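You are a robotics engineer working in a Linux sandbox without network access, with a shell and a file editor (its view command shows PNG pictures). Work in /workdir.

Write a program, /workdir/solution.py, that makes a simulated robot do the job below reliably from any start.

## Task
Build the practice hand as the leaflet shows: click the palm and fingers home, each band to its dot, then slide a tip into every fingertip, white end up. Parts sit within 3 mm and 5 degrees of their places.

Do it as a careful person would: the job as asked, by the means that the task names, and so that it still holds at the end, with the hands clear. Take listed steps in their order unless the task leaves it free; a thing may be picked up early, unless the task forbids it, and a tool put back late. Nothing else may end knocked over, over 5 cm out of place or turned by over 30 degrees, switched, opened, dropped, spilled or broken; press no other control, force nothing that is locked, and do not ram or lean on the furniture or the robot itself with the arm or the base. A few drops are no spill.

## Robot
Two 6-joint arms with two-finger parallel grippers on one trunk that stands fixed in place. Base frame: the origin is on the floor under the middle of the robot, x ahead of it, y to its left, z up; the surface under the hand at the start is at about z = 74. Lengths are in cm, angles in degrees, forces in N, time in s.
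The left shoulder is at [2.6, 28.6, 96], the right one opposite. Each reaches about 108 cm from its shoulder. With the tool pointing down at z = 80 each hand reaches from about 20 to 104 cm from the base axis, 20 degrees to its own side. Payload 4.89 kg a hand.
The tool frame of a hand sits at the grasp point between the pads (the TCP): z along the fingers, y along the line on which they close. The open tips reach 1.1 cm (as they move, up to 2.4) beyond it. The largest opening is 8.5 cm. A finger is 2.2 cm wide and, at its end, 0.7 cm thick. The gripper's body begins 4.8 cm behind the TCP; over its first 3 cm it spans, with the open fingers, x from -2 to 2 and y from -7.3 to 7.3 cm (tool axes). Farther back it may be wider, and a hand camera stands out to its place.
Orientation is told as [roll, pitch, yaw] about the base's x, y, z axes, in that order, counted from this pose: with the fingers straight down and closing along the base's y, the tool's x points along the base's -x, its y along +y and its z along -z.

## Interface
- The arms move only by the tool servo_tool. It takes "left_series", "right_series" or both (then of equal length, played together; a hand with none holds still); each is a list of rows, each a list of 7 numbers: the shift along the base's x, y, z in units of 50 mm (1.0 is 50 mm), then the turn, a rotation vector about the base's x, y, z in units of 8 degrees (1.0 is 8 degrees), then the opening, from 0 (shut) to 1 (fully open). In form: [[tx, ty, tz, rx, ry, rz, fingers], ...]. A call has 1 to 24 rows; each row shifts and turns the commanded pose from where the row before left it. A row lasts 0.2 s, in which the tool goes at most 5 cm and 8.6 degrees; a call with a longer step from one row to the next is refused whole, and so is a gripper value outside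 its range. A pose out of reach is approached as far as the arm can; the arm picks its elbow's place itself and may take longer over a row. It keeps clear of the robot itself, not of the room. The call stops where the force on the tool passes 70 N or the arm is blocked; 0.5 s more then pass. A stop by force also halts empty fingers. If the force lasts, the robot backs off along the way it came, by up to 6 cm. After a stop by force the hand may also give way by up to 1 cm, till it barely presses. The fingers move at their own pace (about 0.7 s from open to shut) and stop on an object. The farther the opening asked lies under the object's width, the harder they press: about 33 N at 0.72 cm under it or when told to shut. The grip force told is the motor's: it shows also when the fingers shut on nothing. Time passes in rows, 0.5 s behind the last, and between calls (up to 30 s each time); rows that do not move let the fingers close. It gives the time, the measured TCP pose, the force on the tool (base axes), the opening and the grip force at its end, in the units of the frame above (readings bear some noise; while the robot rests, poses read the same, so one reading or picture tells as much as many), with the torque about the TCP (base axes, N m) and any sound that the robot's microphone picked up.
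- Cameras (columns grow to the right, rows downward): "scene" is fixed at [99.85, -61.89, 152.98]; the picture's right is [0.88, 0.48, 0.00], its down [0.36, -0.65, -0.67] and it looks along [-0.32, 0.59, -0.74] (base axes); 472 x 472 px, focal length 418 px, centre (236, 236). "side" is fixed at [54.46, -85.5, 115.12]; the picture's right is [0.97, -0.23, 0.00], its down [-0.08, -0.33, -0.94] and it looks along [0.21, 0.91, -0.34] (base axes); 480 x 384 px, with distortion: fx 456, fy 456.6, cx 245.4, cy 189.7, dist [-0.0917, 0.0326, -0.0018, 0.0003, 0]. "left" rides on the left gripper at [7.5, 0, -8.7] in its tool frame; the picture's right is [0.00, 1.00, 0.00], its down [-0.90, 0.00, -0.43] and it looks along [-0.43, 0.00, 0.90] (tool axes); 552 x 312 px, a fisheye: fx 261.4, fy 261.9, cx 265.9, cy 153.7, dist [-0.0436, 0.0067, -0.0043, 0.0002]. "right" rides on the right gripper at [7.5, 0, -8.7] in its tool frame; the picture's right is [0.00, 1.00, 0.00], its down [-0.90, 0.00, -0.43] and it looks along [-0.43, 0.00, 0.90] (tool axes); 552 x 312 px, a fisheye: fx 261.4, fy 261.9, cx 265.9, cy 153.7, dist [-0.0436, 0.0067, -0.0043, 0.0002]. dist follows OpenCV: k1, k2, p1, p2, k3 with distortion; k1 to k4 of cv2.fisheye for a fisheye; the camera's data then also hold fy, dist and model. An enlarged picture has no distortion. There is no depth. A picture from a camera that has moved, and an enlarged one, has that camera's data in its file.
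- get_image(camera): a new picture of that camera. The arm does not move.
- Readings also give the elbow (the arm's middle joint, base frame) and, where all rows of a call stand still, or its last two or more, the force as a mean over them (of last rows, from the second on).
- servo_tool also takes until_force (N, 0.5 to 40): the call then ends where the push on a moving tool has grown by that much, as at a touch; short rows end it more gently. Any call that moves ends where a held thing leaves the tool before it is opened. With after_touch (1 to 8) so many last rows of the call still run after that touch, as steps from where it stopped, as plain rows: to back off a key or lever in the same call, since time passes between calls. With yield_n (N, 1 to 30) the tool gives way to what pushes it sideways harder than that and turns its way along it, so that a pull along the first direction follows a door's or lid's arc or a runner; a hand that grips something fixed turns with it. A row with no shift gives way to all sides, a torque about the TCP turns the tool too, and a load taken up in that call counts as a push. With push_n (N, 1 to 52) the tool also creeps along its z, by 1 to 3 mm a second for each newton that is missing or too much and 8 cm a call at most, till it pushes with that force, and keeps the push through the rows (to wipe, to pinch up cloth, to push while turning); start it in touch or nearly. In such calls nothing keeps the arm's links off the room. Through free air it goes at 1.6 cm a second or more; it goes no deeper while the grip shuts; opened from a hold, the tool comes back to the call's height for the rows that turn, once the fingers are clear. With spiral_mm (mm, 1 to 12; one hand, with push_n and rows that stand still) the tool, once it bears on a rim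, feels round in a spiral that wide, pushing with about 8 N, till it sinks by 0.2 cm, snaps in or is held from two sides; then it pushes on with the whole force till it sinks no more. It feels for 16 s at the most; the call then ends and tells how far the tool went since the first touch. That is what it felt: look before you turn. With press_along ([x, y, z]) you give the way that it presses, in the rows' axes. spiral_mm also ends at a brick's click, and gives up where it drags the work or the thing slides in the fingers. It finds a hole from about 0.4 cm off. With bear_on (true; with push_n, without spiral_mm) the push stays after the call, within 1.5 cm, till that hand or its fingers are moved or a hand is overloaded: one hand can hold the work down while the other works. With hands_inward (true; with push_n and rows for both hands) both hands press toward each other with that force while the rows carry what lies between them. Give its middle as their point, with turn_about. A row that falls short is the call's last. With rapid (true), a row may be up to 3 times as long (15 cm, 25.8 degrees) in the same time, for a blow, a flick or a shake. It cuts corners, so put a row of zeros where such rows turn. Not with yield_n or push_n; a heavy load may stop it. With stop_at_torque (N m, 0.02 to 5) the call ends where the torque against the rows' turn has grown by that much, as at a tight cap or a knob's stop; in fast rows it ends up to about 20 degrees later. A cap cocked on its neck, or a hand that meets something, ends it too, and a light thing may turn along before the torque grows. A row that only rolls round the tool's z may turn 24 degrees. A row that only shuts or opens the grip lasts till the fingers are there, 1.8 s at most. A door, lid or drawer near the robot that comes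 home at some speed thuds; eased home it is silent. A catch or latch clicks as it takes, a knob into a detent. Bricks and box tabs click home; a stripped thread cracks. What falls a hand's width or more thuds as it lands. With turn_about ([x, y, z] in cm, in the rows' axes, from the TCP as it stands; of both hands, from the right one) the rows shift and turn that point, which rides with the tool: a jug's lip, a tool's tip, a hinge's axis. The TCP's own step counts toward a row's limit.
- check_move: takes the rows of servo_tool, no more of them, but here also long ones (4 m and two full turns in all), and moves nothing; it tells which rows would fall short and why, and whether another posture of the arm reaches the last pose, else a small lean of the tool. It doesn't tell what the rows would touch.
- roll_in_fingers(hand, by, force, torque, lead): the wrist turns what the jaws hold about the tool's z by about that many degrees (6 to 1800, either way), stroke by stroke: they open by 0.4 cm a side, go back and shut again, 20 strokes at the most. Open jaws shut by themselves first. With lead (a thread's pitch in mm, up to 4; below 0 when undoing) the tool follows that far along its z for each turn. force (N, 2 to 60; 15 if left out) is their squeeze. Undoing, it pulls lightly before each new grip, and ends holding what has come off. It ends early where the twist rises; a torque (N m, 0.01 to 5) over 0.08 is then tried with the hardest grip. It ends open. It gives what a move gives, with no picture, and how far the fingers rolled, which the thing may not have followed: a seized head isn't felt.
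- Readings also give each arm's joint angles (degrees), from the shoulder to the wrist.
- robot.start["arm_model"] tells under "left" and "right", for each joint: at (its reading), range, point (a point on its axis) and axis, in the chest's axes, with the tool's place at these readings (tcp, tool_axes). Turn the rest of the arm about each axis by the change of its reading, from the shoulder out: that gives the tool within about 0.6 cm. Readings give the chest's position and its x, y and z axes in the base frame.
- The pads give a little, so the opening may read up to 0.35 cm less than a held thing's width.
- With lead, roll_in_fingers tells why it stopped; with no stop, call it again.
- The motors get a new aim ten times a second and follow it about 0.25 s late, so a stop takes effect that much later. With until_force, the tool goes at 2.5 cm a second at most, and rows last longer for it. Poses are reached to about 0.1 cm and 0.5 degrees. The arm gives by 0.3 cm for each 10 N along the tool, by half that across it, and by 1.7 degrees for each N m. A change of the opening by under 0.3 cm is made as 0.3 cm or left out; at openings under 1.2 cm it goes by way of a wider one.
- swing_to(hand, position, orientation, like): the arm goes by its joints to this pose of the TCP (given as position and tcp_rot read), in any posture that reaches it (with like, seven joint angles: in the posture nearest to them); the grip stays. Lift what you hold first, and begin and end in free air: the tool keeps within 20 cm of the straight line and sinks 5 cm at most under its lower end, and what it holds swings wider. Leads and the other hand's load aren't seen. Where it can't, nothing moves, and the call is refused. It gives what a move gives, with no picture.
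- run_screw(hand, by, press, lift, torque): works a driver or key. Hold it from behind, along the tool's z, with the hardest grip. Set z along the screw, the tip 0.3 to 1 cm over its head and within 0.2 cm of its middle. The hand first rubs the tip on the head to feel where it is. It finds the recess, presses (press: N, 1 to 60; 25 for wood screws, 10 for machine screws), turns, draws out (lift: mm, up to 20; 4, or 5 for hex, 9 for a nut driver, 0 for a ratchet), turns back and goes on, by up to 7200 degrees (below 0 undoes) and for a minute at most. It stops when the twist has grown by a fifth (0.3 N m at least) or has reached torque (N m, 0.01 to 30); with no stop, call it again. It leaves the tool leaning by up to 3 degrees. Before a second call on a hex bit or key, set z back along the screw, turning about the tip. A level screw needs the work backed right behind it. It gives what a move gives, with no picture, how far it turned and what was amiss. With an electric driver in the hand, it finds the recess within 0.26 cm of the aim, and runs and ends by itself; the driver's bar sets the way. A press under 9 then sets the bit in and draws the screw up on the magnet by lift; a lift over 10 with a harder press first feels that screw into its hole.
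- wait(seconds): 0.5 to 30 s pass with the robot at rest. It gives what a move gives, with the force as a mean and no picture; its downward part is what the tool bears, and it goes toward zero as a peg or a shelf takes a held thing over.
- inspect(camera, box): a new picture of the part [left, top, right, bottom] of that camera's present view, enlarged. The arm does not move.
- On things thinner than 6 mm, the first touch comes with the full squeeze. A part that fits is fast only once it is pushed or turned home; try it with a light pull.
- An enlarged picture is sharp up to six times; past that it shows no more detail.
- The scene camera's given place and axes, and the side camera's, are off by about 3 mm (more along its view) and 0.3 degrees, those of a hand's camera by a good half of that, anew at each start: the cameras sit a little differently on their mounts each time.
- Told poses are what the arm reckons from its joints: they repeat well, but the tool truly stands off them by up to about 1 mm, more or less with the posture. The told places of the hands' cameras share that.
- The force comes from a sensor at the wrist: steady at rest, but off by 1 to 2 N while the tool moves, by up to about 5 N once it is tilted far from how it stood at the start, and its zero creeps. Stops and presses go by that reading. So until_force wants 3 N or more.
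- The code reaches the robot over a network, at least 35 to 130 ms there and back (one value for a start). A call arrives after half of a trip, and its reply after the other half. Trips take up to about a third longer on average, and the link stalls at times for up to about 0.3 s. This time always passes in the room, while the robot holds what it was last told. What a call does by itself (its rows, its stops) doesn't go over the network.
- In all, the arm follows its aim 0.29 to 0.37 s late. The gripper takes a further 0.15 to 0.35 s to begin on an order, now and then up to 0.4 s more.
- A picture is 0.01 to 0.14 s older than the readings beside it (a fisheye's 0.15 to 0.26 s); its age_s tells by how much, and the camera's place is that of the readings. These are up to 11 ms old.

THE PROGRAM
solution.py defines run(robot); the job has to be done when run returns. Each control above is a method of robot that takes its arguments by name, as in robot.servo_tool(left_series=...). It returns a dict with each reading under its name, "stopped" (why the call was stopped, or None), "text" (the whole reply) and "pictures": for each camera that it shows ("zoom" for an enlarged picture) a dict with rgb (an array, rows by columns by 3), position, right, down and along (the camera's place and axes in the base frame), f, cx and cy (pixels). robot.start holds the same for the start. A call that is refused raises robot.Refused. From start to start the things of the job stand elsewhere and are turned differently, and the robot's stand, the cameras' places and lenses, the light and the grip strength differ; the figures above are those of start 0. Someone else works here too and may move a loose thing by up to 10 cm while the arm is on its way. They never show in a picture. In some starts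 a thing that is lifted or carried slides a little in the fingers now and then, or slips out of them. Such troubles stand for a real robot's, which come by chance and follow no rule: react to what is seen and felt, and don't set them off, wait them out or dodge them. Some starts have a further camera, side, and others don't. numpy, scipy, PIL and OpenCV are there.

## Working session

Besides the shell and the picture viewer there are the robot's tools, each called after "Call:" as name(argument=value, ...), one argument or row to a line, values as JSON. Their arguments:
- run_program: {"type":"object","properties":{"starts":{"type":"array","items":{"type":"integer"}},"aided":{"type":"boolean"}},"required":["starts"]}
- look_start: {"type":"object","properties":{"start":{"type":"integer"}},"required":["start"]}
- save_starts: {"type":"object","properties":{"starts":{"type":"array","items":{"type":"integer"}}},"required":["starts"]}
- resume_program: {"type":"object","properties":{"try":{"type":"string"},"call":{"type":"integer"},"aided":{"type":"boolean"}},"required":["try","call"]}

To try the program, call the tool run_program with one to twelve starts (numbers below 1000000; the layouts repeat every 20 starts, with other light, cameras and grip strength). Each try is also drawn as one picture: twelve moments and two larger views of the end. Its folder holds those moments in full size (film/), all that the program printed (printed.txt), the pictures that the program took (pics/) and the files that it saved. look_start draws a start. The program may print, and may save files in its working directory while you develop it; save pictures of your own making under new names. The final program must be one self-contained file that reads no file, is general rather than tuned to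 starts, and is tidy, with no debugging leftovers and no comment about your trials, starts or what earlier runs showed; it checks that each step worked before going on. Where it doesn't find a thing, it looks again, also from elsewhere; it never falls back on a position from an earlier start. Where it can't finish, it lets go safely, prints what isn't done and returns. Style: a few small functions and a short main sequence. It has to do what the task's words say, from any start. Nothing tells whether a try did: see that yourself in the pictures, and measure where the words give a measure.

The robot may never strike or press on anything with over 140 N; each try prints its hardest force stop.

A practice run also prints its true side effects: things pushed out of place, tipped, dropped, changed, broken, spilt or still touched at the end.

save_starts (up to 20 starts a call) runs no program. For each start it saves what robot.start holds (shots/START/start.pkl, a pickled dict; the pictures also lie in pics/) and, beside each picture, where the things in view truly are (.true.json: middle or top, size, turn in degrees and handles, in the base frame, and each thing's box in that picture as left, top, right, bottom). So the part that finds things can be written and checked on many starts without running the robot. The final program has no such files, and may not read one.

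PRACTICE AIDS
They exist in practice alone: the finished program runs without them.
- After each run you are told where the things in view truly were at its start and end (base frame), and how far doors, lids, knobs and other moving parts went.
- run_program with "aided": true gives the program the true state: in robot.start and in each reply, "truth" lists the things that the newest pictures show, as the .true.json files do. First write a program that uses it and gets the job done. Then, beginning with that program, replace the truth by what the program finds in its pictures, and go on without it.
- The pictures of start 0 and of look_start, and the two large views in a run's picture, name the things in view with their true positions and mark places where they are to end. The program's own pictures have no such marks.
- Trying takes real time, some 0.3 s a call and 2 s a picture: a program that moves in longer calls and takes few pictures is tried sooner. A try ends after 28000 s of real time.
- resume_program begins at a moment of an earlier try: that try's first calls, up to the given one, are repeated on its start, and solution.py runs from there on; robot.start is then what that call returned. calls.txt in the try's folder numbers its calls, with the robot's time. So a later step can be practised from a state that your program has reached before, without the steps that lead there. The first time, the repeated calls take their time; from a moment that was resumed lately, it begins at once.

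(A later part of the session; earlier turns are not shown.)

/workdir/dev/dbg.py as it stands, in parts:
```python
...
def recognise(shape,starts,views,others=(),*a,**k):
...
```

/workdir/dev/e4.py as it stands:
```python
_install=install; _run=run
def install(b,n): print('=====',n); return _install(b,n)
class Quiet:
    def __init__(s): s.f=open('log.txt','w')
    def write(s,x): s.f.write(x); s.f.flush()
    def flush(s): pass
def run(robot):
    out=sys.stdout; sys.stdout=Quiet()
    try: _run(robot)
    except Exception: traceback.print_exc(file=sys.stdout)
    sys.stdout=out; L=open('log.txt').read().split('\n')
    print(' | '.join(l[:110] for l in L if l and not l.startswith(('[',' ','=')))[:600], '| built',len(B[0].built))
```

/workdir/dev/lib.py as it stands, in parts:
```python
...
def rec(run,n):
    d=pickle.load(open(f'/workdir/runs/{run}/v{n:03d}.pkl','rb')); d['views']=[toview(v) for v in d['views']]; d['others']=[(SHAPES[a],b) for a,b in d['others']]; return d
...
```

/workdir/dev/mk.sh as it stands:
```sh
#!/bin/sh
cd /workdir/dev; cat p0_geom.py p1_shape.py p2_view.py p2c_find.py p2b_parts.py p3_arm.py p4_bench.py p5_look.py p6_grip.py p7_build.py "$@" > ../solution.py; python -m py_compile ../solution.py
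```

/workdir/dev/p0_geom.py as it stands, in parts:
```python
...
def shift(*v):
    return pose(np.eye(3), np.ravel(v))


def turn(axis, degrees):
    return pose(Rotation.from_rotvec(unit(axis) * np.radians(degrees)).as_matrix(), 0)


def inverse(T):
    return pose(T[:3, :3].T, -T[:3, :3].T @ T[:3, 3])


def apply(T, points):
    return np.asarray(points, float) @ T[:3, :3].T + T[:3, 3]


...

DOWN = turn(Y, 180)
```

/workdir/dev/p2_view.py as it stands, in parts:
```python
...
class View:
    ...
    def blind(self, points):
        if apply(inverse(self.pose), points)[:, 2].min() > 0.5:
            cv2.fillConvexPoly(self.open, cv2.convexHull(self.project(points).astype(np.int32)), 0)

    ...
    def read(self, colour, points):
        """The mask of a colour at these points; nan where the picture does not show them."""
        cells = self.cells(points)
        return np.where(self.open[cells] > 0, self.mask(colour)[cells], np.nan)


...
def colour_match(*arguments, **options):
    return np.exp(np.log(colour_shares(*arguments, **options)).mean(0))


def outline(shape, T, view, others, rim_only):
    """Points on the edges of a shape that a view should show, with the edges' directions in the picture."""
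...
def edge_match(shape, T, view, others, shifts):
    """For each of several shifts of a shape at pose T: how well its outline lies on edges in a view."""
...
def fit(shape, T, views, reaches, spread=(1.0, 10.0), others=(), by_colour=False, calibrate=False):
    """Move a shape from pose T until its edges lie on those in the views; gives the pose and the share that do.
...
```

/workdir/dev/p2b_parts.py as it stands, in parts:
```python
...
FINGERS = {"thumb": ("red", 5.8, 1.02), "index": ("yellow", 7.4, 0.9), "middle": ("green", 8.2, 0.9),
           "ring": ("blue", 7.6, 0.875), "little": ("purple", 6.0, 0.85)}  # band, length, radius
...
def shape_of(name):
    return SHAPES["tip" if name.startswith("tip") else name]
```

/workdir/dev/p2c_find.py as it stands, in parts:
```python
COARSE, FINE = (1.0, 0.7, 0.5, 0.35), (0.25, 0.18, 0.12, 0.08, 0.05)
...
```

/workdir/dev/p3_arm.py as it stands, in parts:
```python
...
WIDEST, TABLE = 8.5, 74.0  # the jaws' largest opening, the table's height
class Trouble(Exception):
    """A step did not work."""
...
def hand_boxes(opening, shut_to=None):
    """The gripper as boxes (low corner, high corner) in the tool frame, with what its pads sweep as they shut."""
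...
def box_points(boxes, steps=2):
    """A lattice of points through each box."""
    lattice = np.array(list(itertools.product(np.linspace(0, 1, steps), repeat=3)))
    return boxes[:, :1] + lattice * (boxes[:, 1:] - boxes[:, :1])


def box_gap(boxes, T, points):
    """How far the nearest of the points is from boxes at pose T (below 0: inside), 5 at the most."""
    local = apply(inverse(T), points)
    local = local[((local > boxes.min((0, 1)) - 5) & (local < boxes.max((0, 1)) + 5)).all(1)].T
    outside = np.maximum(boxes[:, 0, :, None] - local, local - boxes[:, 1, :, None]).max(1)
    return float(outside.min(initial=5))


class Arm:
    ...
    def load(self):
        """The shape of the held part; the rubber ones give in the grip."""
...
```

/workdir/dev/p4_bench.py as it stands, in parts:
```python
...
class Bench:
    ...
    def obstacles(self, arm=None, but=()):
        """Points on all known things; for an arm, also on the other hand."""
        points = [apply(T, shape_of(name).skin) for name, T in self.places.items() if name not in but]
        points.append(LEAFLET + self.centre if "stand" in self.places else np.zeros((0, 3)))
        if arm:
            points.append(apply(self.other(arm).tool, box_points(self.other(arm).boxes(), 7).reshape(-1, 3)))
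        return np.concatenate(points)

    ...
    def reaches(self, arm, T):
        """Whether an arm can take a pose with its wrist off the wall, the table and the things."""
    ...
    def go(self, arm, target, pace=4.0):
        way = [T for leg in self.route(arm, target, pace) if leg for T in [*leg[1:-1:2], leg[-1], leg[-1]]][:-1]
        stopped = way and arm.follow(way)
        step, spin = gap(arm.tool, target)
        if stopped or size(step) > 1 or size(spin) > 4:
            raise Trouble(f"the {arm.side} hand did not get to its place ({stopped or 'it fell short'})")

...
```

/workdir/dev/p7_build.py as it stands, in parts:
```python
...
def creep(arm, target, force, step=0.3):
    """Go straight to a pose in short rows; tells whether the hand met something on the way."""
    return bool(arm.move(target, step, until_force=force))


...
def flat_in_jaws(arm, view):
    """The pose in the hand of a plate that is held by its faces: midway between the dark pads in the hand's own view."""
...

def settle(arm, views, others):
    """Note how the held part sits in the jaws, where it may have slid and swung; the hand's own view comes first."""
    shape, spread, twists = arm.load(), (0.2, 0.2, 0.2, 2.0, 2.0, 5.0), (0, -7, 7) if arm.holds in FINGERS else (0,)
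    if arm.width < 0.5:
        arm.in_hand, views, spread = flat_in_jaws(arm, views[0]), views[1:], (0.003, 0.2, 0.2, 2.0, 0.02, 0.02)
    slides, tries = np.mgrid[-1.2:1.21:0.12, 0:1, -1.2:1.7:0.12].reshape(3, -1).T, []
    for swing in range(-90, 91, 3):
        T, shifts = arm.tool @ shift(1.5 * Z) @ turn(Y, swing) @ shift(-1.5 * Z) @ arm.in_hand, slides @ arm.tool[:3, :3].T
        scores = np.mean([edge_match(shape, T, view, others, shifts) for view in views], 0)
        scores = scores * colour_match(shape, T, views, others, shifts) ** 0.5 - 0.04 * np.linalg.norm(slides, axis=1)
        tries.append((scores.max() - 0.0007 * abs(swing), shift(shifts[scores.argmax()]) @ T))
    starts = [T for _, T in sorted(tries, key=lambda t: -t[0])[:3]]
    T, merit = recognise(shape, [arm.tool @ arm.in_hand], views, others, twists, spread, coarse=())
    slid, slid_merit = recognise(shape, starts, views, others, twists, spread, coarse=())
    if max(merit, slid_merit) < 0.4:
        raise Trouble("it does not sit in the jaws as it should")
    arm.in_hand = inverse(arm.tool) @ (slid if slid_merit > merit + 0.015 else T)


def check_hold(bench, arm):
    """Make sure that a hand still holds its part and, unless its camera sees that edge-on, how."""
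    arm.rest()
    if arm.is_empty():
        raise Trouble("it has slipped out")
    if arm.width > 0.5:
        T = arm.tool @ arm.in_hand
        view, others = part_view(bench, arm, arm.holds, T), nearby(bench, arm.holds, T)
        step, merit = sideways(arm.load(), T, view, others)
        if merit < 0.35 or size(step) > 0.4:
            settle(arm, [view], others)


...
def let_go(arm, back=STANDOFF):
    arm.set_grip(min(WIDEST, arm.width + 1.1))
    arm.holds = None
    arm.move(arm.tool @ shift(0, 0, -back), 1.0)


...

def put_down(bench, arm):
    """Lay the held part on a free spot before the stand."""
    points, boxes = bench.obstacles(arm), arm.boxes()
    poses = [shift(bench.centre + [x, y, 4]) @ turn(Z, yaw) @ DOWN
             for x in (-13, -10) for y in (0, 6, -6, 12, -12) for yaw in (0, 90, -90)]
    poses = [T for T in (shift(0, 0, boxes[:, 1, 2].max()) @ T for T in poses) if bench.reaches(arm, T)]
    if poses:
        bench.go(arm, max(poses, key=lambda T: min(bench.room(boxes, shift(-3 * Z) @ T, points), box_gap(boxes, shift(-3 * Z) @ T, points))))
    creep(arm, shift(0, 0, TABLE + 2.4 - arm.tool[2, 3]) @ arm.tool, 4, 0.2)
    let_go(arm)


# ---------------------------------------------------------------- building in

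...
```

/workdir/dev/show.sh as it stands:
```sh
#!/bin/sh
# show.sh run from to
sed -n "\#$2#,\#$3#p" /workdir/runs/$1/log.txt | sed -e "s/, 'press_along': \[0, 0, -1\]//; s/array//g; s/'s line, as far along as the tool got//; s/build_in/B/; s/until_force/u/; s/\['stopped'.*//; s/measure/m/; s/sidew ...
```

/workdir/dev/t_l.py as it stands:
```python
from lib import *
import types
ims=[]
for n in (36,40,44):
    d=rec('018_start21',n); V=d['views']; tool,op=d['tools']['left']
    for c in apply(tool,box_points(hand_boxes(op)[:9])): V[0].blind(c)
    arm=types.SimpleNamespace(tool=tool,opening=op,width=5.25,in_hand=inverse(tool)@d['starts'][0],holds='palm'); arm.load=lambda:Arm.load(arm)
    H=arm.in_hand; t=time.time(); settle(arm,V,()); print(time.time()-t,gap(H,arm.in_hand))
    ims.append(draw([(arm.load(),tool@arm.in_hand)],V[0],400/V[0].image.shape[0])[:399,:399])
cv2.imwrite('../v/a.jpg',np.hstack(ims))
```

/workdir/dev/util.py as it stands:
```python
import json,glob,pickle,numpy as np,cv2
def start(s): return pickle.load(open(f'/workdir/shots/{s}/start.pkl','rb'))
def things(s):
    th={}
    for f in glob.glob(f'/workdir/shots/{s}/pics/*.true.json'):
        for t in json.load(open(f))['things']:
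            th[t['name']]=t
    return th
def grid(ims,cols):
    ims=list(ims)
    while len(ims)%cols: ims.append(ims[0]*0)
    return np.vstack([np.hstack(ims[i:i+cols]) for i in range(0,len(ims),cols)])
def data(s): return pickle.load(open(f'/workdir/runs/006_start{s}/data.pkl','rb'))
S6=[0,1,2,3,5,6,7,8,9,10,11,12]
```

View /workdir/v/a.jpg

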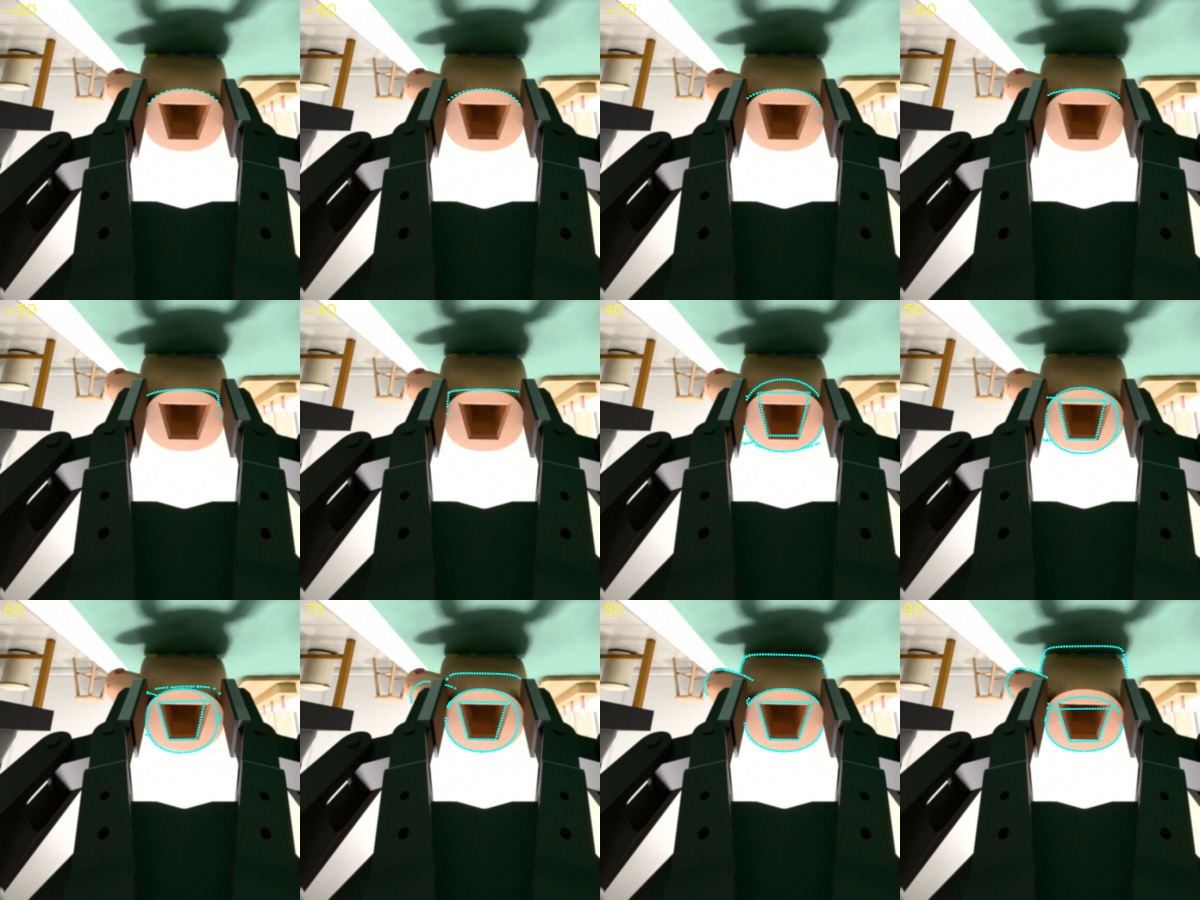

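```bash
cd /workdir/dev; python - <<'E'
def sub(f,a,b):
    s=open(f).read(); assert s.count(a)==1,(f,a,s.count(a)); open(f,'w').write(s.replace(a,b))
sub('p7_build.py',"""    starts = [T for _, T in sorted(tries, key=lambda t: -t[0])[:3]]
""","""    scores = np.array([score for score, _ in tries])
    peaks = [i for i in np.argsort(-scores) if scores[i] == scores[max(0, i - 2):i + 3].max()]
    starts = [tries[i][1] for i in {*np.argsort(-scores)[:2], *peaks[:4]}]
""")
E
python t_l.py;  timeout 500 python t_s.py 'thumb|index|palm|cuff' 018_start32 | head -30
```

```text
0.5492203235626221 (array([0.063, 0.106, 0.061]), array([ -0.508, -34.277,   1.326]))
0.5553357601165771 (array([-0.151,  0.067, -0.079]), array([ 0.883,  0.485, -0.415]))
0.5197553634643555 (array([0.036, 0.075, 0.258]), array([ -0.301, -33.968,   0.948]))
32 6 cuff 1.1s 0.00/0.1 0.88 | . . . . .
32 10 cuff 1.7s 0.00/0.1 0.81 | . . . . .
32 14 cuff 1.7s 0.00/0.0 0.81 | . . . . .
32 29 palm 2.7s 0.14/0.8 0.70 | . 0.08/1 . . .
32 33 palm 2.0s 0.00/0.0 0.73 | . . . . .
32 48 thumb 1.7s 0.02/2.4 0.65 | 0.09/5 0.08/4 0.06/1 0.07/1 0.08/4
32 52 thumb 2.6s 0.02/8.3 0.85 | . . . . .
32 56 thumb 2.9s 0.01/7.7 0.86 | . . . . .
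32 60 thumb 2.9s 0.01/7.9 0.86 | . . . . .
32 65 thumb 1.9s 0.00/1.1 0.77 | . . . 0.02/8 .
32 69 thumb 2.8s 0.03/2.9 0.85 | . . . . .
32 79 index 2.0s 0.00/0.0 0.82 | . . . . .
32 83 index 3.2s 0.00/0.1 0.85 | . . . . .
```

View /workdir/v/a.jpg

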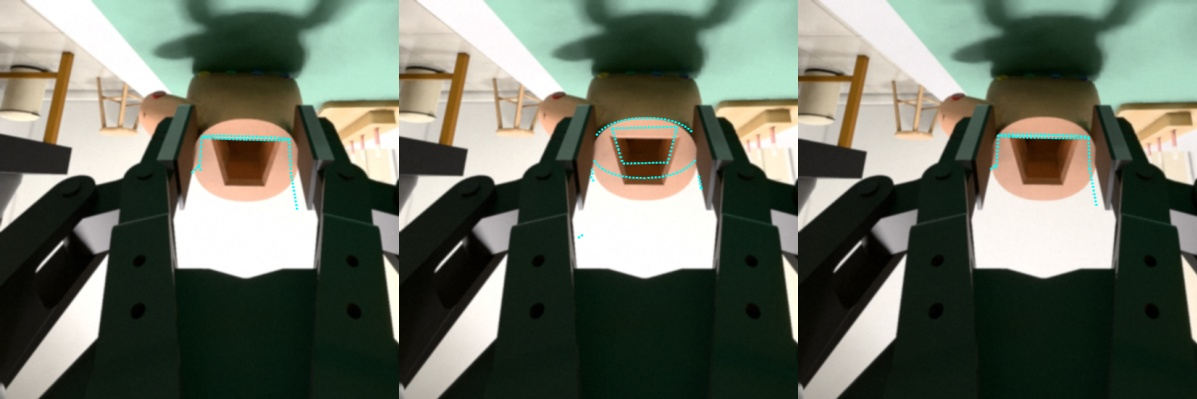

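```bash
cd /workdir/dev; python - <<'E'
s=open('p7_build.py').read()
a=s.index('def settle('); b=s.index('def check_hold(')
s=s[:a]+'''def slipped_poses(arm, shape, views, others):
    """For each angle by which the held part may have swung in the jaws, the slide that suits the views best: (score, pose)."""
    slides, tries = np.mgrid[-1.2:1.21:0.12, 0:1, -1.2:1.7:0.12].reshape(3, -1).T, []
    for swing in range(-90, 91, 3):
        T, shifts = arm.tool @ shift(1.5 * Z) @ turn(Y, swing) @ shift(-1.5 * Z) @ arm.in_hand, slides @ arm.tool[:3, :3].T
        scores = np.mean([edge_match(shape, T, view, others, shifts) for view in views], 0)
        scores = scores * colour_match(shape, T, views, others, shifts) ** 0.5 - 0.04 * np.linalg.norm(slides, axis=1)
        tries.append((scores.max() - 0.0007 * abs(swing), shift(shifts[scores.argmax()]) @ T))
    return tries


def settle(arm, views, others):
    """Note how the held part sits in the jaws, where it may have slid and swung; the hand's own view comes first."""
    shape, spread, twists = arm.load(), (0.2, 0.2, 0.2, 2.0, 2.0, 5.0), (0, -7, 7) if arm.holds in FINGERS else (0,)
    if arm.width < 0.5:
        arm.in_hand, views, spread = flat_in_jaws(arm, views[0]), views[1:], (0.003, 0.2, 0.2, 2.0, 0.02, 0.02)
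    T, merit = recognise(shape, [arm.tool @ arm.in_hand], views, others, twists, spread, coarse=())
    tries = slipped_poses(arm, shape, views, others)
    for starts in (best_of(tries, 3), [best_of(tries[i:i + 4], 1)[0] for i in range(0, len(tries), 4)]):
        slid, slid_merit = recognise(shape, starts, views, others, twists, spread, coarse=())
        if slid_merit > merit + 0.015:
            T, merit = slid, slid_merit
        if merit > 0.55:
            break
    if merit < 0.4:
        raise Trouble("it does not sit in the jaws as it should")
    arm.in_hand = inverse(arm.tool) @ T


'''+s[b:]
open('p7_build.py','w').write(s)
s=open('p0_geom.py').read()
s=s.replace('''DOWN = turn(Y, 180)

''','''def best_of(scored, count):
    """The items with the highest scores, from pairs (score, item)."""
    return [item for _, item in sorted(scored, key=lambda pair: -pair[0])[:count]]


DOWN = turn(Y, 180)
''')
open('p0_geom.py','w').write(s)
E
python t_l.py
```

```text
0.7590343952178955 (array([0.063, 0.106, 0.061]), array([ -0.508, -34.277,   1.326]))
0.813368558883667 (array([-0.267,  0.033,  0.56 ]), array([ -0.261, -34.032,   0.811]))
0.7534127235412598 (array([0.036, 0.075, 0.258]), array([ -0.301, -33.968,   0.948]))
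```

View /workdir/v/a.jpg

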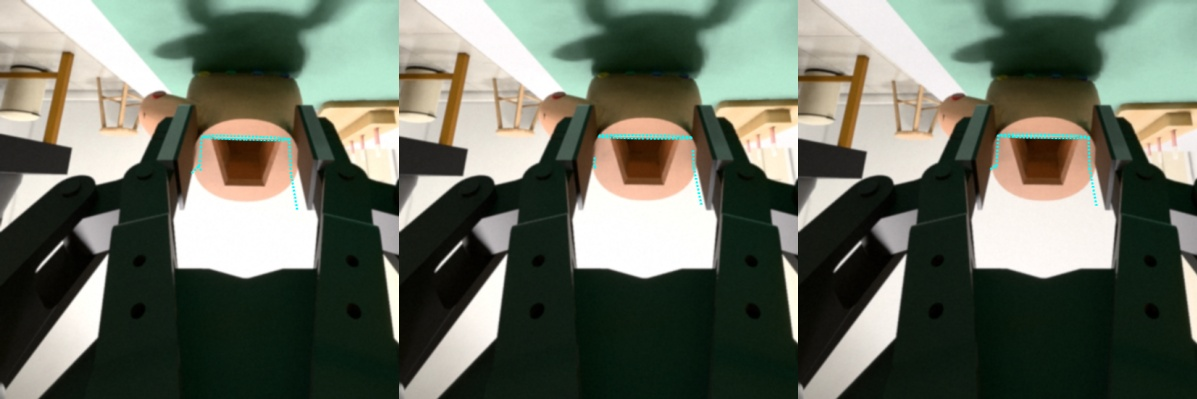

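```bash
cd /workdir/dev; cat > t_l2.py <<'E'
from lib import *
import types
d=rec('018_start21',36); V=d['views']; tool,op=d['tools']['left']
for c in apply(tool,box_points(hand_boxes(op)[:9])): V[0].blind(c)
arm=types.SimpleNamespace(tool=tool,opening=op,width=5.25,in_hand=inverse(tool)@d['starts'][0],holds='palm'); arm.load=lambda:Arm.load(arm)
shape=arm.load(); tries=slipped_poses(arm,shape,V,())
for i in range(0,len(tries),4):
    sc,T=max(tries[i:i+4],key=lambda t:t[0]); T2,sh=fit(shape,T,V,FINE,(.2,.2,.2,2,2,5))
    print(round(-90+3*i),f'{sc:.2f} share {sh:.2f} col {colour_match(shape,T2,V)[0]:.2f} n',len(outline(shape,T2,V[0],(),False)[0]),round(box_gap(hand_boxes(op)[8:],tool,apply(T2,shape.skin)),2))
E
python t_l2.py
```

```text
-90 0.26 share 0.50 col 0.32 n 19 -1.66
-78 0.31 share 0.56 col 0.37 n 24 -0.69
-66 0.35 share 0.55 col 0.29 n 26 -0.58
-54 0.35 share 0.47 col 0.36 n 27 0.52
-42 0.41 share 0.63 col 0.46 n 54 1.48
-30 0.41 share 0.45 col 0.41 n 96 2.55
-18 0.37 share 0.41 col 0.39 n 126 2.98
-6 0.42 share 0.34 col 0.46 n 130 3.83
6 0.37 share 0.37 col 0.40 n 128 3.69
18 0.28 share 0.53 col 0.24 n 144 3.67
30 0.44 share 0.39 col 0.66 n 163 4.47
42 0.47 share 0.36 col 0.62 n 153 5.0
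54 0.47 share 0.35 col 0.61 n 163 5.0
66 0.42 share 0.45 col 0.52 n 181 5.0
78 0.39 share 0.74 col 0.26 n 192 5.0
90 0.19 share 0.40 col 0.26 n 208 5.0
```

```bash
cd /workdir/dev; python - <<'E'
s=open('p7_build.py').read()
a=s.index('def slipped_poses('); b=s.index('def check_hold(')
s=s[:a]+'''def slipped_poses(arm, shape, views, others):
    """The likeliest poses of a held part that has slid in the jaws or swung there, mostly as its weight turns it."""
    lever = apply(arm.tool @ arm.in_hand, shape.middle) - apply(arm.tool, 1.5 * Z)
    sense = np.copysign(1, np.cross(lever, -Z) @ arm.tool[:3, 1])
    slides, tries = np.mgrid[-1.2:1.21:0.12, 0:1, -1.2:1.7:0.12].reshape(3, -1).T, []
    for swing in sense * np.arange(-24, 61, 3):
        T, shifts = arm.tool @ shift(1.5 * Z) @ turn(Y, swing) @ shift(-1.5 * Z) @ arm.in_hand, slides @ arm.tool[:3, :3].T
        scores = np.mean([edge_match(shape, T, view, others, shifts) for view in views], 0)
        scores = scores * colour_match(shape, T, views, others, shifts) ** 0.5 - 0.04 * np.linalg.norm(slides, axis=1)
        tries.append((scores.max() - 0.0007 * abs(swing), shift(shifts[scores.argmax()]) @ T))
    return best_of(tries, 3)


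def settle(arm, views, others):
    """Note how the held part sits in the jaws; the hand's own view comes first."""
    shape, spread, twists = arm.load(), (0.2, 0.2, 0.2, 2.0, 2.0, 5.0), (0, -7, 7) if arm.holds in FINGERS else (0,)
    if arm.width < 0.5:
        arm.in_hand, views, spread = flat_in_jaws(arm, views[0]), views[1:], (0.003, 0.2, 0.2, 2.0, 0.02, 0.02)
    T, merit = recognise(shape, [arm.tool @ arm.in_hand], views, others, twists, spread, coarse=())
    slid, slid_merit = recognise(shape, slipped_poses(arm, shape, views, others), views, others, twists, spread, coarse=())
    if max(merit, slid_merit) < 0.4:
        raise Trouble("it does not sit in the jaws as it should")
    arm.in_hand = inverse(arm.tool) @ (slid if slid_merit > merit + 0.015 else T)


'''+s[b:]
a=s.index('def put_down('); b=s.index('# ---------------------------------------------------------------- building in')
s=s[:a]+'''def put_down(bench, arm):
    """Lay the held part on a free spot before the stand, coming from so high that it may hang any way."""
    points, boxes, height = bench.obstacles(arm), arm.boxes(), 2 * shape_of(arm.holds).radius + 3
    spots = [shift(bench.centre + [x, y, height]) @ turn(Z, yaw) @ DOWN
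             for x in (-13, -10) for y in (0, 6, -6, 12, -12) for yaw in (0, 90, -90)]
    spots = [(box_gap(boxes, shift(0, 0, 4 - height) @ T, points), T) for T in spots if bench.reaches(arm, T)]
    for T in best_of(spots, 1):
        bench.go(arm, T)
    creep(arm, shift(0, 0, TABLE + 2.4 - arm.tool[2, 3]) @ arm.tool, 4, 0.2)
    let_go(arm)


'''+s[b:]
open('p7_build.py','w').write(s)
E
./mk.sh dbg.py e4.py && echo ok
```

```text
ok
```

Call:
run_program(
  starts=[41,49,52,42],
)

```text
start 41: the program ran to its end; ended at 1925 s after 1054 calls; force stops 0; side effects: none; picture: runs/019_start41/film.png
truly, at the start (base frame, cm): hand stand middle [73.3, 9.0, 77.1], turned -90.0 degrees; gold wrist cuff middle [81.3, 33.6, 75.5], turned -116.0 degrees; long french tip middle [72.4, -10.8, 77.0], turned -86.0 degrees; long french tip middle [72.7, -15.8, 77.0], turned -86.0 degrees; long french tip middle [73.2, -20.8, 77.0], turned -86.0 degrees; long french tip middle [73.5, -25.8, 77.0], turned -86.0 degrees; long french tip middle [73.7, -30.8, 77.0], turned -86.0 degrees; practice palm middle [79.9, 48.1, 76.3], turned 44.0 degrees; practice thumb middle [61.3, 54.3, 75.0], turned 157.0 degrees; index finger middle [63.8, 28.2, 79.4], turned -90.0 degrees; middle finger middle [63.8, 33.2, 79.8], turned -90.0 degrees; ring finger middle [63.8, 48.2, 79.5], turned -90.0 degrees; little finger middle [63.8, 38.2, 78.7], turned -90.0 degrees; left practice hand parts board middle [69.3, 38.2, 75.3], turned -90.0 degrees; right practice hand parts board middle [73.1, -20.8, 75.1], turned -86.0 degrees
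truly, at the end (base frame, cm): hand stand middle [73.3, 9.0, 77.1], turned -90.0 degrees; gold wrist cuff middle [73.3, 9.0, 76.7], turned -90.0 degrees; long french tip middle [73.0, 5.7, 93.3], turned -89.0 degrees; long french tip middle [73.0, 10.1, 95.5], turned -90.0 degrees; long french tip middle [73.0, 7.9, 94.9], turned -89.0 degrees; long french tip middle [73.0, 12.3, 94.7], turned -90.0 degrees; long french tip middle [73.0, 14.8, 88.5], turned -89.0 degrees; practice palm middle [73.3, 10.3, 82.7], turned -90.0 degrees; practice thumb middle [73.3, 14.8, 85.2], turned -90.0 degrees; index finger middle [73.3, 12.3, 90.6], turned -90.0 degrees; middle finger middle [73.3, 10.1, 91.0], turned -90.0 degrees; ring finger middle [73.3, 7.9, 90.7], turned -90.0 degrees; little finger middle [73.3, 5.7, 89.9], turned -90.0 degrees; left practice hand parts board middle [69.3, 38.2, 75.3], turned -90.0 degrees; right practice hand parts board middle [72.2, -20.8, 75.1], turned -87.0 degrees
tip 2: it has slid too far in the jaws | tip 2: no hand gets a good grip on it | tip 2: no hand gets a good grip on it | tip 2: no hand gets a good grip on it | tip 2: it has slid too far in the jaws | tip 2: no hand gets a good grip on it | tip 2: it has slid too far in the jaws | tip 2: no hand gets a good grip on it | built 12

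start 49: the program ran to its end; ended at 1629 s after 802 calls; force stops 0; side effects: none; picture: runs/019_start49/film.png
truly, at the start (base frame, cm): hand stand middle [73.3, 4.0, 77.1], turned -90.0 degrees; gold wrist cuff middle [77.9, 33.9, 75.9], turned 36.0 degrees; long french tip middle [68.5, -16.2, 77.0], turned -91.0 degrees; long french tip middle [68.4, -21.2, 77.0], turned -91.0 degrees; long french tip middle [68.5, -26.2, 77.0], turned -91.0 degrees; long french tip middle [68.4, -31.2, 77.0], turned -91.0 degrees; long french tip middle [68.2, -36.2, 77.0], turned -91.0 degrees; practice palm middle [75.4, 23.7, 76.5], turned 16.0 degrees; practice thumb middle [59.8, 37.4, 75.8], turned 97.0 degrees; index finger middle [63.5, 23.2, 79.4], turned -87.0 degrees; middle finger middle [63.3, 28.1, 79.8], turned -87.0 degrees; ring finger middle [62.7, 43.1, 79.5], turned -87.0 degrees; little finger middle [63.1, 33.1, 78.7], turned -87.0 degrees; left practice hand parts board middle [68.6, 33.4, 75.3], turned -87.0 degrees; right practice hand parts board middle [68.4, -26.2, 75.1], turned -91.0 degrees
truly, at the end (base frame, cm): hand stand middle [73.3, 4.0, 77.1], turned -90.0 degrees; gold wrist cuff middle [73.3, 4.0, 76.7], turned -90.0 degrees; long french tip middle [73.0, 2.9, 94.9], turned -90.0 degrees; long french tip middle [73.0, 9.8, 88.5], turned -90.0 degrees; long french tip middle [73.0, 7.3, 94.7], turned -90.0 degrees; long french tip middle [73.0, 0.7, 93.3], turned -90.0 degrees; long french tip middle [65.9, -19.7, 74.9], turned 165.0 degrees; practice palm middle [73.3, 5.3, 82.7], turned -90.0 degrees; practice thumb middle [73.3, 9.8, 85.2], turned -90.0 degrees; index finger middle [73.3, 7.3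, 90.6], turned -90.0 degrees; middle finger middle [73.3, 5.1, 91.0], turned -90.0 degrees; ring finger middle [73.3, 2.9, 90.7], turned -90.0 degrees; little finger middle [73.3, 0.7, 89.9], turned -90.0 degrees; left practice hand parts board middle [69.0, 33.4, 75.3], turned -87.0 degrees; right practice hand parts board middle [68.3, -26.2, 75.1], turned -90.0 degrees
thumb: it has shifted in the jaws | tip 2: it has slid too far in the jaws | tip 2: the right hand did not get to its place (stopped in row 22 (right hand): the held thing left the tool;  | tip 2: the thumb is not where it was | tip 5: no grip fits on it | tip 5: no grip fits on it | tip 5: no grip fits on it | tip 5: no grip fits on it | tip 5: no grip fits on it | tip 5: no grip fits on it | tip 5: no grip fits on it | tip 5: no grip fits on it | tip 5: no grip fits on it | the tip 5 could not be put in; not done: tip 5 | built 11

start 52: the program ran to its end; ended at 529 s after 268 calls; force stops 0; side effects: none; picture: runs/019_start52/film.png
truly, at the start (base frame, cm): hand stand middle [63.3, 14.0, 77.1], turned -90.0 degrees; gold wrist cuff middle [68.4, 52.3, 75.9], turned 83.0 degrees; long french tip middle [50.8, -3.6, 77.0], turned -75.0 degrees; long french tip middle [52.1, -8.4, 77.0], turned -75.0 degrees; long french tip middle [53.5, -13.2, 77.0], turned -75.0 degrees; long french tip middle [54.8, -18.1, 77.0], turned -75.0 degrees; long french tip middle [55.9, -23.0, 77.0], turned -75.0 degrees; practice palm middle [69.9, 44.4, 76.3], turned 19.0 degrees; practice thumb middle [45.8, 43.8, 75.0], turned 154.0 degrees; index finger middle [54.7, 33.6, 79.4], turned -84.0 degrees; middle finger middle [54.2, 38.6, 79.8], turned -84.0 degrees; ring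 finger middle [52.7, 53.5, 79.5], turned -84.0 degrees; little finger middle [53.7, 43.5, 78.7], turned -84.0 degrees; right practice hand parts board middle [53.4, -13.3, 75.1], turned -75.0 degrees; left practice hand parts board middle [59.2, 44.1, 75.3], turned -84.0 degrees
truly, at the end (base frame, cm): hand stand middle [63.3, 14.0, 77.1], turned -90.0 degrees; gold wrist cuff middle [63.3, 13.9, 76.7], turned -90.0 degrees; long french tip middle [50.8, -3.6, 77.0], turned -75.0 degrees; long french tip middle [52.1, -8.4, 77.0], turned -75.0 degrees; long french tip middle [53.5, -13.2, 77.0], turned -75.0 degrees; long french tip middle [54.8, -18.1, 77.0], turned -75.0 degrees; long french tip middle [55.9, -23.0, 77.0], turned -75.0 degrees; practice palm middle [61.3, 35.0, 76.9], turned 23.0 degrees; practice thumb middle [45.8, 43.8, 75.0], turned 154.0 degrees; index finger middle [54.7, 33.5, 79.4], turned -84.0 degrees; middle finger middle [54.2, 38.5, 79.8], turned -84.0 degrees; ring finger middle [52.6, 53.4, 79.5], turned -84.0 degrees; little finger middle [53.7, 43.4, 78.7], turned -84.0 degrees; left practice hand parts board middle [59.1, 44.0, 75.3], turned -84.0 degrees; right practice hand parts board middle [53.4, -13.3, 75.1], turned -75.0 degrees
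palm: the left hand did not get to its place (stopped in row 9 (left hand): the held thing left the tool; the  | palm: no grip fits on it | palm: no grip fits on it | palm: no grip fits on it | palm: no grip fits on it | palm: no grip fits on it | palm: no grip fits on it | palm: no grip fits on it | palm: no grip fits on it | the palm could not be put in; not done: palm, thumb, index, middle, ring, little, tip 1, tip 2, tip 3, tip 4,  | built 1

start 42: the program ran to its end; ended at 1120 s after 589 calls; force stops 0; side effects: none; picture: runs/019_start42/film.png
truly, at the start (base frame, cm): hand stand middle [58.3, 9.0, 77.1], turned -90.0 degrees; gold wrist cuff middle [56.6, 46.7, 75.9], turned -61.0 degrees; long french tip middle [53.1, -9.5, 77.0], turned -111.0 degrees; long french tip middle [51.3, -14.2, 77.0], turned -111.0 degrees; long french tip middle [49.7, -18.9, 77.0], turned -111.0 degrees; long french tip middle [47.9, -23.6, 77.0], turned -111.0 degrees; long french tip middle [46.0, -28.2, 77.0], turned -111.0 degrees; practice palm middle [64.6, 31.8, 76.5], turned 7.0 degrees; practice thumb middle [47.0, 39.2, 75.8], turned 92.0 degrees; index finger middle [50.7, 28.8, 79.4], turned -88.0 degrees; middle finger middle [50.5, 33.8, 79.8], turned -88.0 degrees; ring finger middle [50.0, 48.8, 79.5], turned -88.0 degrees; little finger middle [50.3, 38.8, 78.7], turned -88.0 degrees; left practice hand parts board middle [55.8, 39.0, 75.3], turned -88.0 degrees; right practice hand parts board middle [49.6, -18.9, 75.1], turned -111.0 degrees; practice hand leaflet middle [93.6, 19.7, 87.3], turned -101.0 degrees
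truly, at the end (base frame, cm): hand stand middle [58.3, 9.0, 77.1], turned -90.0 degrees; gold wrist cuff middle [58.3, 9.0, 76.7], turned -90.0 degrees; long french tip middle [58.0, 10.1, 95.5], turned -90.0 degrees; long french tip middle [58.0, 7.9, 94.9], turned -90.0 degrees; long french tip middle [58.1, 12.3, 94.7], turned -90.0 degrees; long french tip middle [58.0, 5.7, 93.3], turned -90.0 degrees; long french tip middle [58.1, 14.8, 88.5], turned -90.0 degrees; practice palm middle [58.3, 10.3, 82.7], turned -90.0 degrees; practice thumb middle [58.3, 14.8, 85.2], turned -89.0 degrees; index finger middle [58.3, 12.3, 90.6], turned -91.0 degrees; middle finger middle [58.3, 10.1, 91.0], turned -90.0 degrees; ring finger middle [58.3, 7.9, 90.7], turned -90.0 degrees; little finger middle [58.3, 5.7, 89.9], turned -90.0 degrees; left practice hand parts board middle [56.2, 39.1, 75.3], turned -88.0 degrees; right practice hand parts board middle [49.4, -18.8, 75.1], turned -111.0 degrees
 | built 12
```

```bash
cd /workdir/dev; ./show.sh 019_start41 "===== tip 2" "no hand gets" | head -50; echo; ./show.sh 019_start49 "===== tip 2" "===== tip [^2]" | head -60
```

```text
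===== tip 2
[109] pick/examine merit 0.74 moved [-0.07 -0.04  0.02] [-0.78 -0.75  0.3 ] []
[110] pick/take/sw merit 0.68 moved [-0.03 -0.03  0.02] []
  t729 pick/take/creep right 12 {'u': 5} went [ 0.    0.04 -3.46] at [ 73.69 -30.8   80.28] F [ 0.9 -0.8  1.4] open 1.29 0.0 
  t730 pick/take right 2 {} went [0.   0.   0.01] at [ 73.69 -30.8   80.29] F [ 0.8 -0.6  1.6] open 0.18 35.8 
[111] hand_over/take/settle merit 0.85 moved [ 0.1   0.13 -0.13] [-0.   -1.47 -1.48] [0.18]
[112] hand_over/take/settle merit 0.86 moved [ 0.    0.05 -0.05] [0.   0.64 0.65] [0.18]
[113] hand_over/take/sw merit 0.86 moved [0.   0.02 0.01] [0.18]
  t757 hand_over/take/creep left 12 {'u': 5} went [ 0.01 -2.38 -2.46] at [59.41  6.72 81.91] F [ 1.7 -0.4 -0.5] open 2.33 0.1 
  t759 hand_over/take left 2 {} went [ 0.   -0.01  0.  ] at [59.41  6.71 81.91] F [ 1.3 -0.2 -0.4] open 1.07 42.5 
[114] hand_over/check_hold/sw merit 0.72 moved [0.   0.06 0.02] [1.07]
[115] hand_over/check_hold/sw merit 0.73 moved [-0.01  0.07  0.04] [1.07]
[116] hand_over/take/settle merit 0.72 moved [-0.01 -0.09  0.03] [-0.97 -0.65  0.43] [1.07]
[117] hand_over/take/settle merit 0.72 moved [-0.01 -0.09  0.03] [-0.97 -0.65  0.43] [1.07]
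[118] hand_over/take/sw merit 0.41 moved [-0.01 -0.01  0.  ] [1.07]
  t790 hand_over/take/creep right 12 {'u': 5} went [ 0.02  2.44 -2.57] at [59.31  2.34 84.01] F [ 1.  -0.5  1.9] open 1.29 0.1 
  t792 hand_over/take right 2 {} went [-0.01  0.01  0.01] at [59.3   2.35 84.02] F [0.8 0.2 2.4] open 0.18 35.7 
[119] insert/m/sw merit 0.67 moved [ 0.07 -0.01  0.01] [0.18]
[120] insert/m/sw merit 0.90 moved [ 0.05 -0.01 -0.01] [0.18]
[121] insert/m/settle merit 0.70 moved [ 0.    0.13 -0.07] [ 0.37  0.   -0.  ] [0.18]
[122] insert/m/settle merit 0.70 moved [-0.    0.04  0.04] [-2.67  0.   -0.01] [0.18]
tip 2: it has slid too far in the jaws
[123] recover/follow_stand merit 0.68 moved [ 0.05  0.   -0.  ] [ 0.   -0.   -0.16] [0.18]
[124] hand_over/take/settle merit 0.83 moved [-0.04  0.07 -0.07] [ 0.   -0.34 -0.34] [0.18]
[125] hand_over/take/settle merit 0.83 moved [-0.04 -0.01  0.01] [ 0.   -0.34 -0.34] [0.18]
[126] hand_over/take/sw merit 0.84 moved [0.   0.04 0.02] [0.18]
  t863 hand_over/take/creep left 12 {'u': 5} went [ 0.   -2.5  -2.57] at [59.29  6.72 81.75] F [ 1.8 -0.4 -0.5] open 2.26 0.1 
  t865 hand_over/take left 2 {} went [0. 0. 0.] at [59.29  6.72 81.75] F [ 1.6 -0.3 -0.3] open 1.07 41.9 
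[127] hand_over/check_hold/sw merit 0.59 moved [0.09 0.1  0.  ] [1.07]
[128] hand_over/check_hold/sw merit 0.74 moved [-0.02  0.1  -0.01] [1.07]
[129] hand_over/take/settle merit 0.69 moved [ 0.    0.07 -0.03] [-0.38 -0.    0.15] [1.07]
[130] hand_over/take/settle merit 0.69 moved [ 0.    0.07 -0.03] [-0.38 -0.    0.15] [1.07]
[131] hand_over/take/sw merit 0.25 moved [-0.05  0.03 -0.01] [1.07]
  t892 hand_over/take/creep right 12 {'u': 5} went [ 0.02  2.42 -2.58] at [59.42  2.42 83.87] F [ 1.3 -0.3  1.9] open 1.29 0.0 
  t893 hand_over/take right 2 {} went [0.   0.02 0.01] at [59.42  2.44 83.88] F [1.3 0.5 2.6] open 0.18 35.7 
[132] hand_over/take/settle merit 0.81 moved [ 0.02  0.01 -0.01] [-0.   -0.01 -0.01] [0.18]
[133] hand_over/take/settle merit 0.81 moved [ 0.02  0.01 -0.01] [-0.    0.01  0.01] [0.18]
[134] hand_over/take/sw merit 0.81 moved [0.   0.01 0.  ] [0.18]
  t916 hand_over/take/creep left 12 {'u': 5} went [-0.01 -2.49 -2.56] at [59.41  6.52 82.07] F [ 2.1 -0.2 -0.4] open 2.26 0.1 
  t918 hand_over/take left 2 {} went [-0.02  0.    0.  ] at [59.39  6.52 82.07] F [ 0.9  0.  -0.4] open 1.07 41.6 
[135] hand_over/check_hold/sw merit 0.76 moved [-0.    0.05  0.03] [1.07]
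[136] hand_over/check_hold/sw merit 0.73 moved [-0.01  0.05  0.03] [1.07]
[137] hand_over/take/settle merit 0.74 moved [-0.01 -0.03  0.03] [-0.85 -0.29  0.64] [1.07]
[138] hand_over/take/settle merit 0.74 moved [-0.01 -0.    0.07] [-3.85 -0.31  0.63] [1.07]
[139] hand_over/take/sw merit 0.13 moved [-0.05  0.02 -0.02] [1.07]
  t940 hand_over/take/creep right 12 {'u': 5} went [-0.05  2.33 -2.53] at [59.35  2.27 84.  ] F [ 0.9 -0.7  1.7] open 1.29 0.1 
  t942 hand_over/take right 2 {} went [0.02 0.01 0.01] at [59.37  2.28 84.01] F [1.2 0.  1.6] open 0.18 35.7 
tip 2: no hand gets a good grip on it

===== tip 2
[133] pick/examine merit 0.73 moved [-0.02 -0.02  0.03] [-1.   -1.96 -0.03] []
[134] pick/take/sw merit 0.61 moved [0.   0.04 0.03] []
  t971 pick/take/creep right 12 {'u': 5} went [-0.01 -0.55 -3.33] at [ 68.1  -35.68  80.18] F [-0.1  0.4  1.3] open 1.32 0.0 
  t973 pick/take right 2 {} went [-0.01 -0.01  0.  ] at [ 68.09 -35.69  80.18] F [0.  0.4 0.7] open 0.21 23.9 
[135] insert/m/sw merit 0.86 moved [-0.01 -0.01 -0.02] [0.21]
[136] insert/m/sw merit 0.91 moved [ 0.03 -0.06  0.01] [0.21]
[137] insert/m/settle merit 0.76 moved [-0.    0.   -0.01] [0.37 0.   0.  ] [0.21]
[138] insert/m/settle merit 0.76 moved [-0.    0.03 -0.01] [-2.63 -0.02 -0.01] [0.21]
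tip 2: it has slid too far in the jaws
  t997 recover right 22 {} went [ -1.65 -26.4    3.98] at [ 65.36 -16.02  97.94] F [0.  0.5 0.9] open 0.0 23.5 heard: thud | stopped in row 22 (right hand): the
tip 2: the right hand did not get to its place (stopped in row 22 (right hand): the held thing left the tool; the commanded pose is now the md one)
[139] recover/follow_stand merit 0.67 moved [ 0.02 -0.02  0.  ] [  0.01   0.   -11.04] []
[140] pick/examine merit 0.74 moved [-0.02 -0.02 -0.04] [ 0.52  0.03 -0.36] []
[141] pick/take/sw merit 0.66 moved [-0.02  0.03 -0.02] []
  t1048 pick/take/creep right 12 {'u': 5} went [ 0.01  0.   -3.43] at [ 68.42 -20.88  80.16] F [-0.4  0.1  0.9] open 1.29 0.0 
  t1050 pick/take right 2 {} went [0.01 0.   0.  ] at [ 68.43 -20.88  80.16] F [0.1 0.4 1. ] open 0.21 24.0 
[142] insert/m/sw merit 0.05 moved [ 0.02 -0.06  0.04] [0.21]
[143] insert/m/sw merit 0.12 moved [-0.22 -0.06 -0.26] [0.21]
tip 2: the thumb is not where it was
[144] recover/follow_stand merit 0.71 moved [-0.    0.01 -0.  ] [-0.01 -0.   11.  ] [0.21]
[145] insert/m/sw merit 0.82 moved [-0.03 -0.04 -0.01] [0.21]
[146] insert/m/sw merit 0.92 moved [ 0.04 -0.05  0.01] [0.21]
[147] insert/m/settle merit 0.72 moved [ 0.   -0.   -0.16] [-0.16  0.   -0.  ] [0.21]
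[148] insert/m/settle merit 0.72 moved [ 0.   -0.   -0.04] [-0.17  0.   -0.  ] [0.21]
  t1105 insert/creep right 20 {'u': 4} went [ 5.7  -0.02 -0.39] at [72.71 10.16 93.46] F [-0.1  0.6  1.1] open 0.21 23.5 
[149] insert/m/sw merit 0.89 moved [-0.02 -0.02 -0.03] [0.21]
[150] insert/m/sw merit 0.92 moved [ 0.04 -0.06 -0.01] [0.21]
[151] insert/m/settle merit 0.83 moved [-0.    0.    0.02] [ 0.45 -0.   -0.  ] [0.21]
[152] insert/m/settle merit 0.83 moved [-0.    0.    0.02] [ 0.45 -0.   -0.  ] [0.21]
  t1110 insert right 15 {'u': 4} went [ 0.27 -0.01 -1.63] at [72.98 10.15 91.82] F [-0.1  0.6  0.5] open 0.21 23.7 
  t1113 insert/push right 8 {'push_n': 5} went [0. 0. 0.] at [72.98 10.15 91.82] F [-0.2  0.3  4.4] open 0.21 24.1 
[153] check_built/sw merit 0.82 moved [-0.02 -0.02 -0.01] []
[154] check_built/sw merit 0.81 moved [-0.02 -0.02  0.02] []
[155] check_built merit 0.71 moved [ 0.01  0.01 -0.  ] [ 0.05 -0.23 -1.79] []
===== tip 4
```

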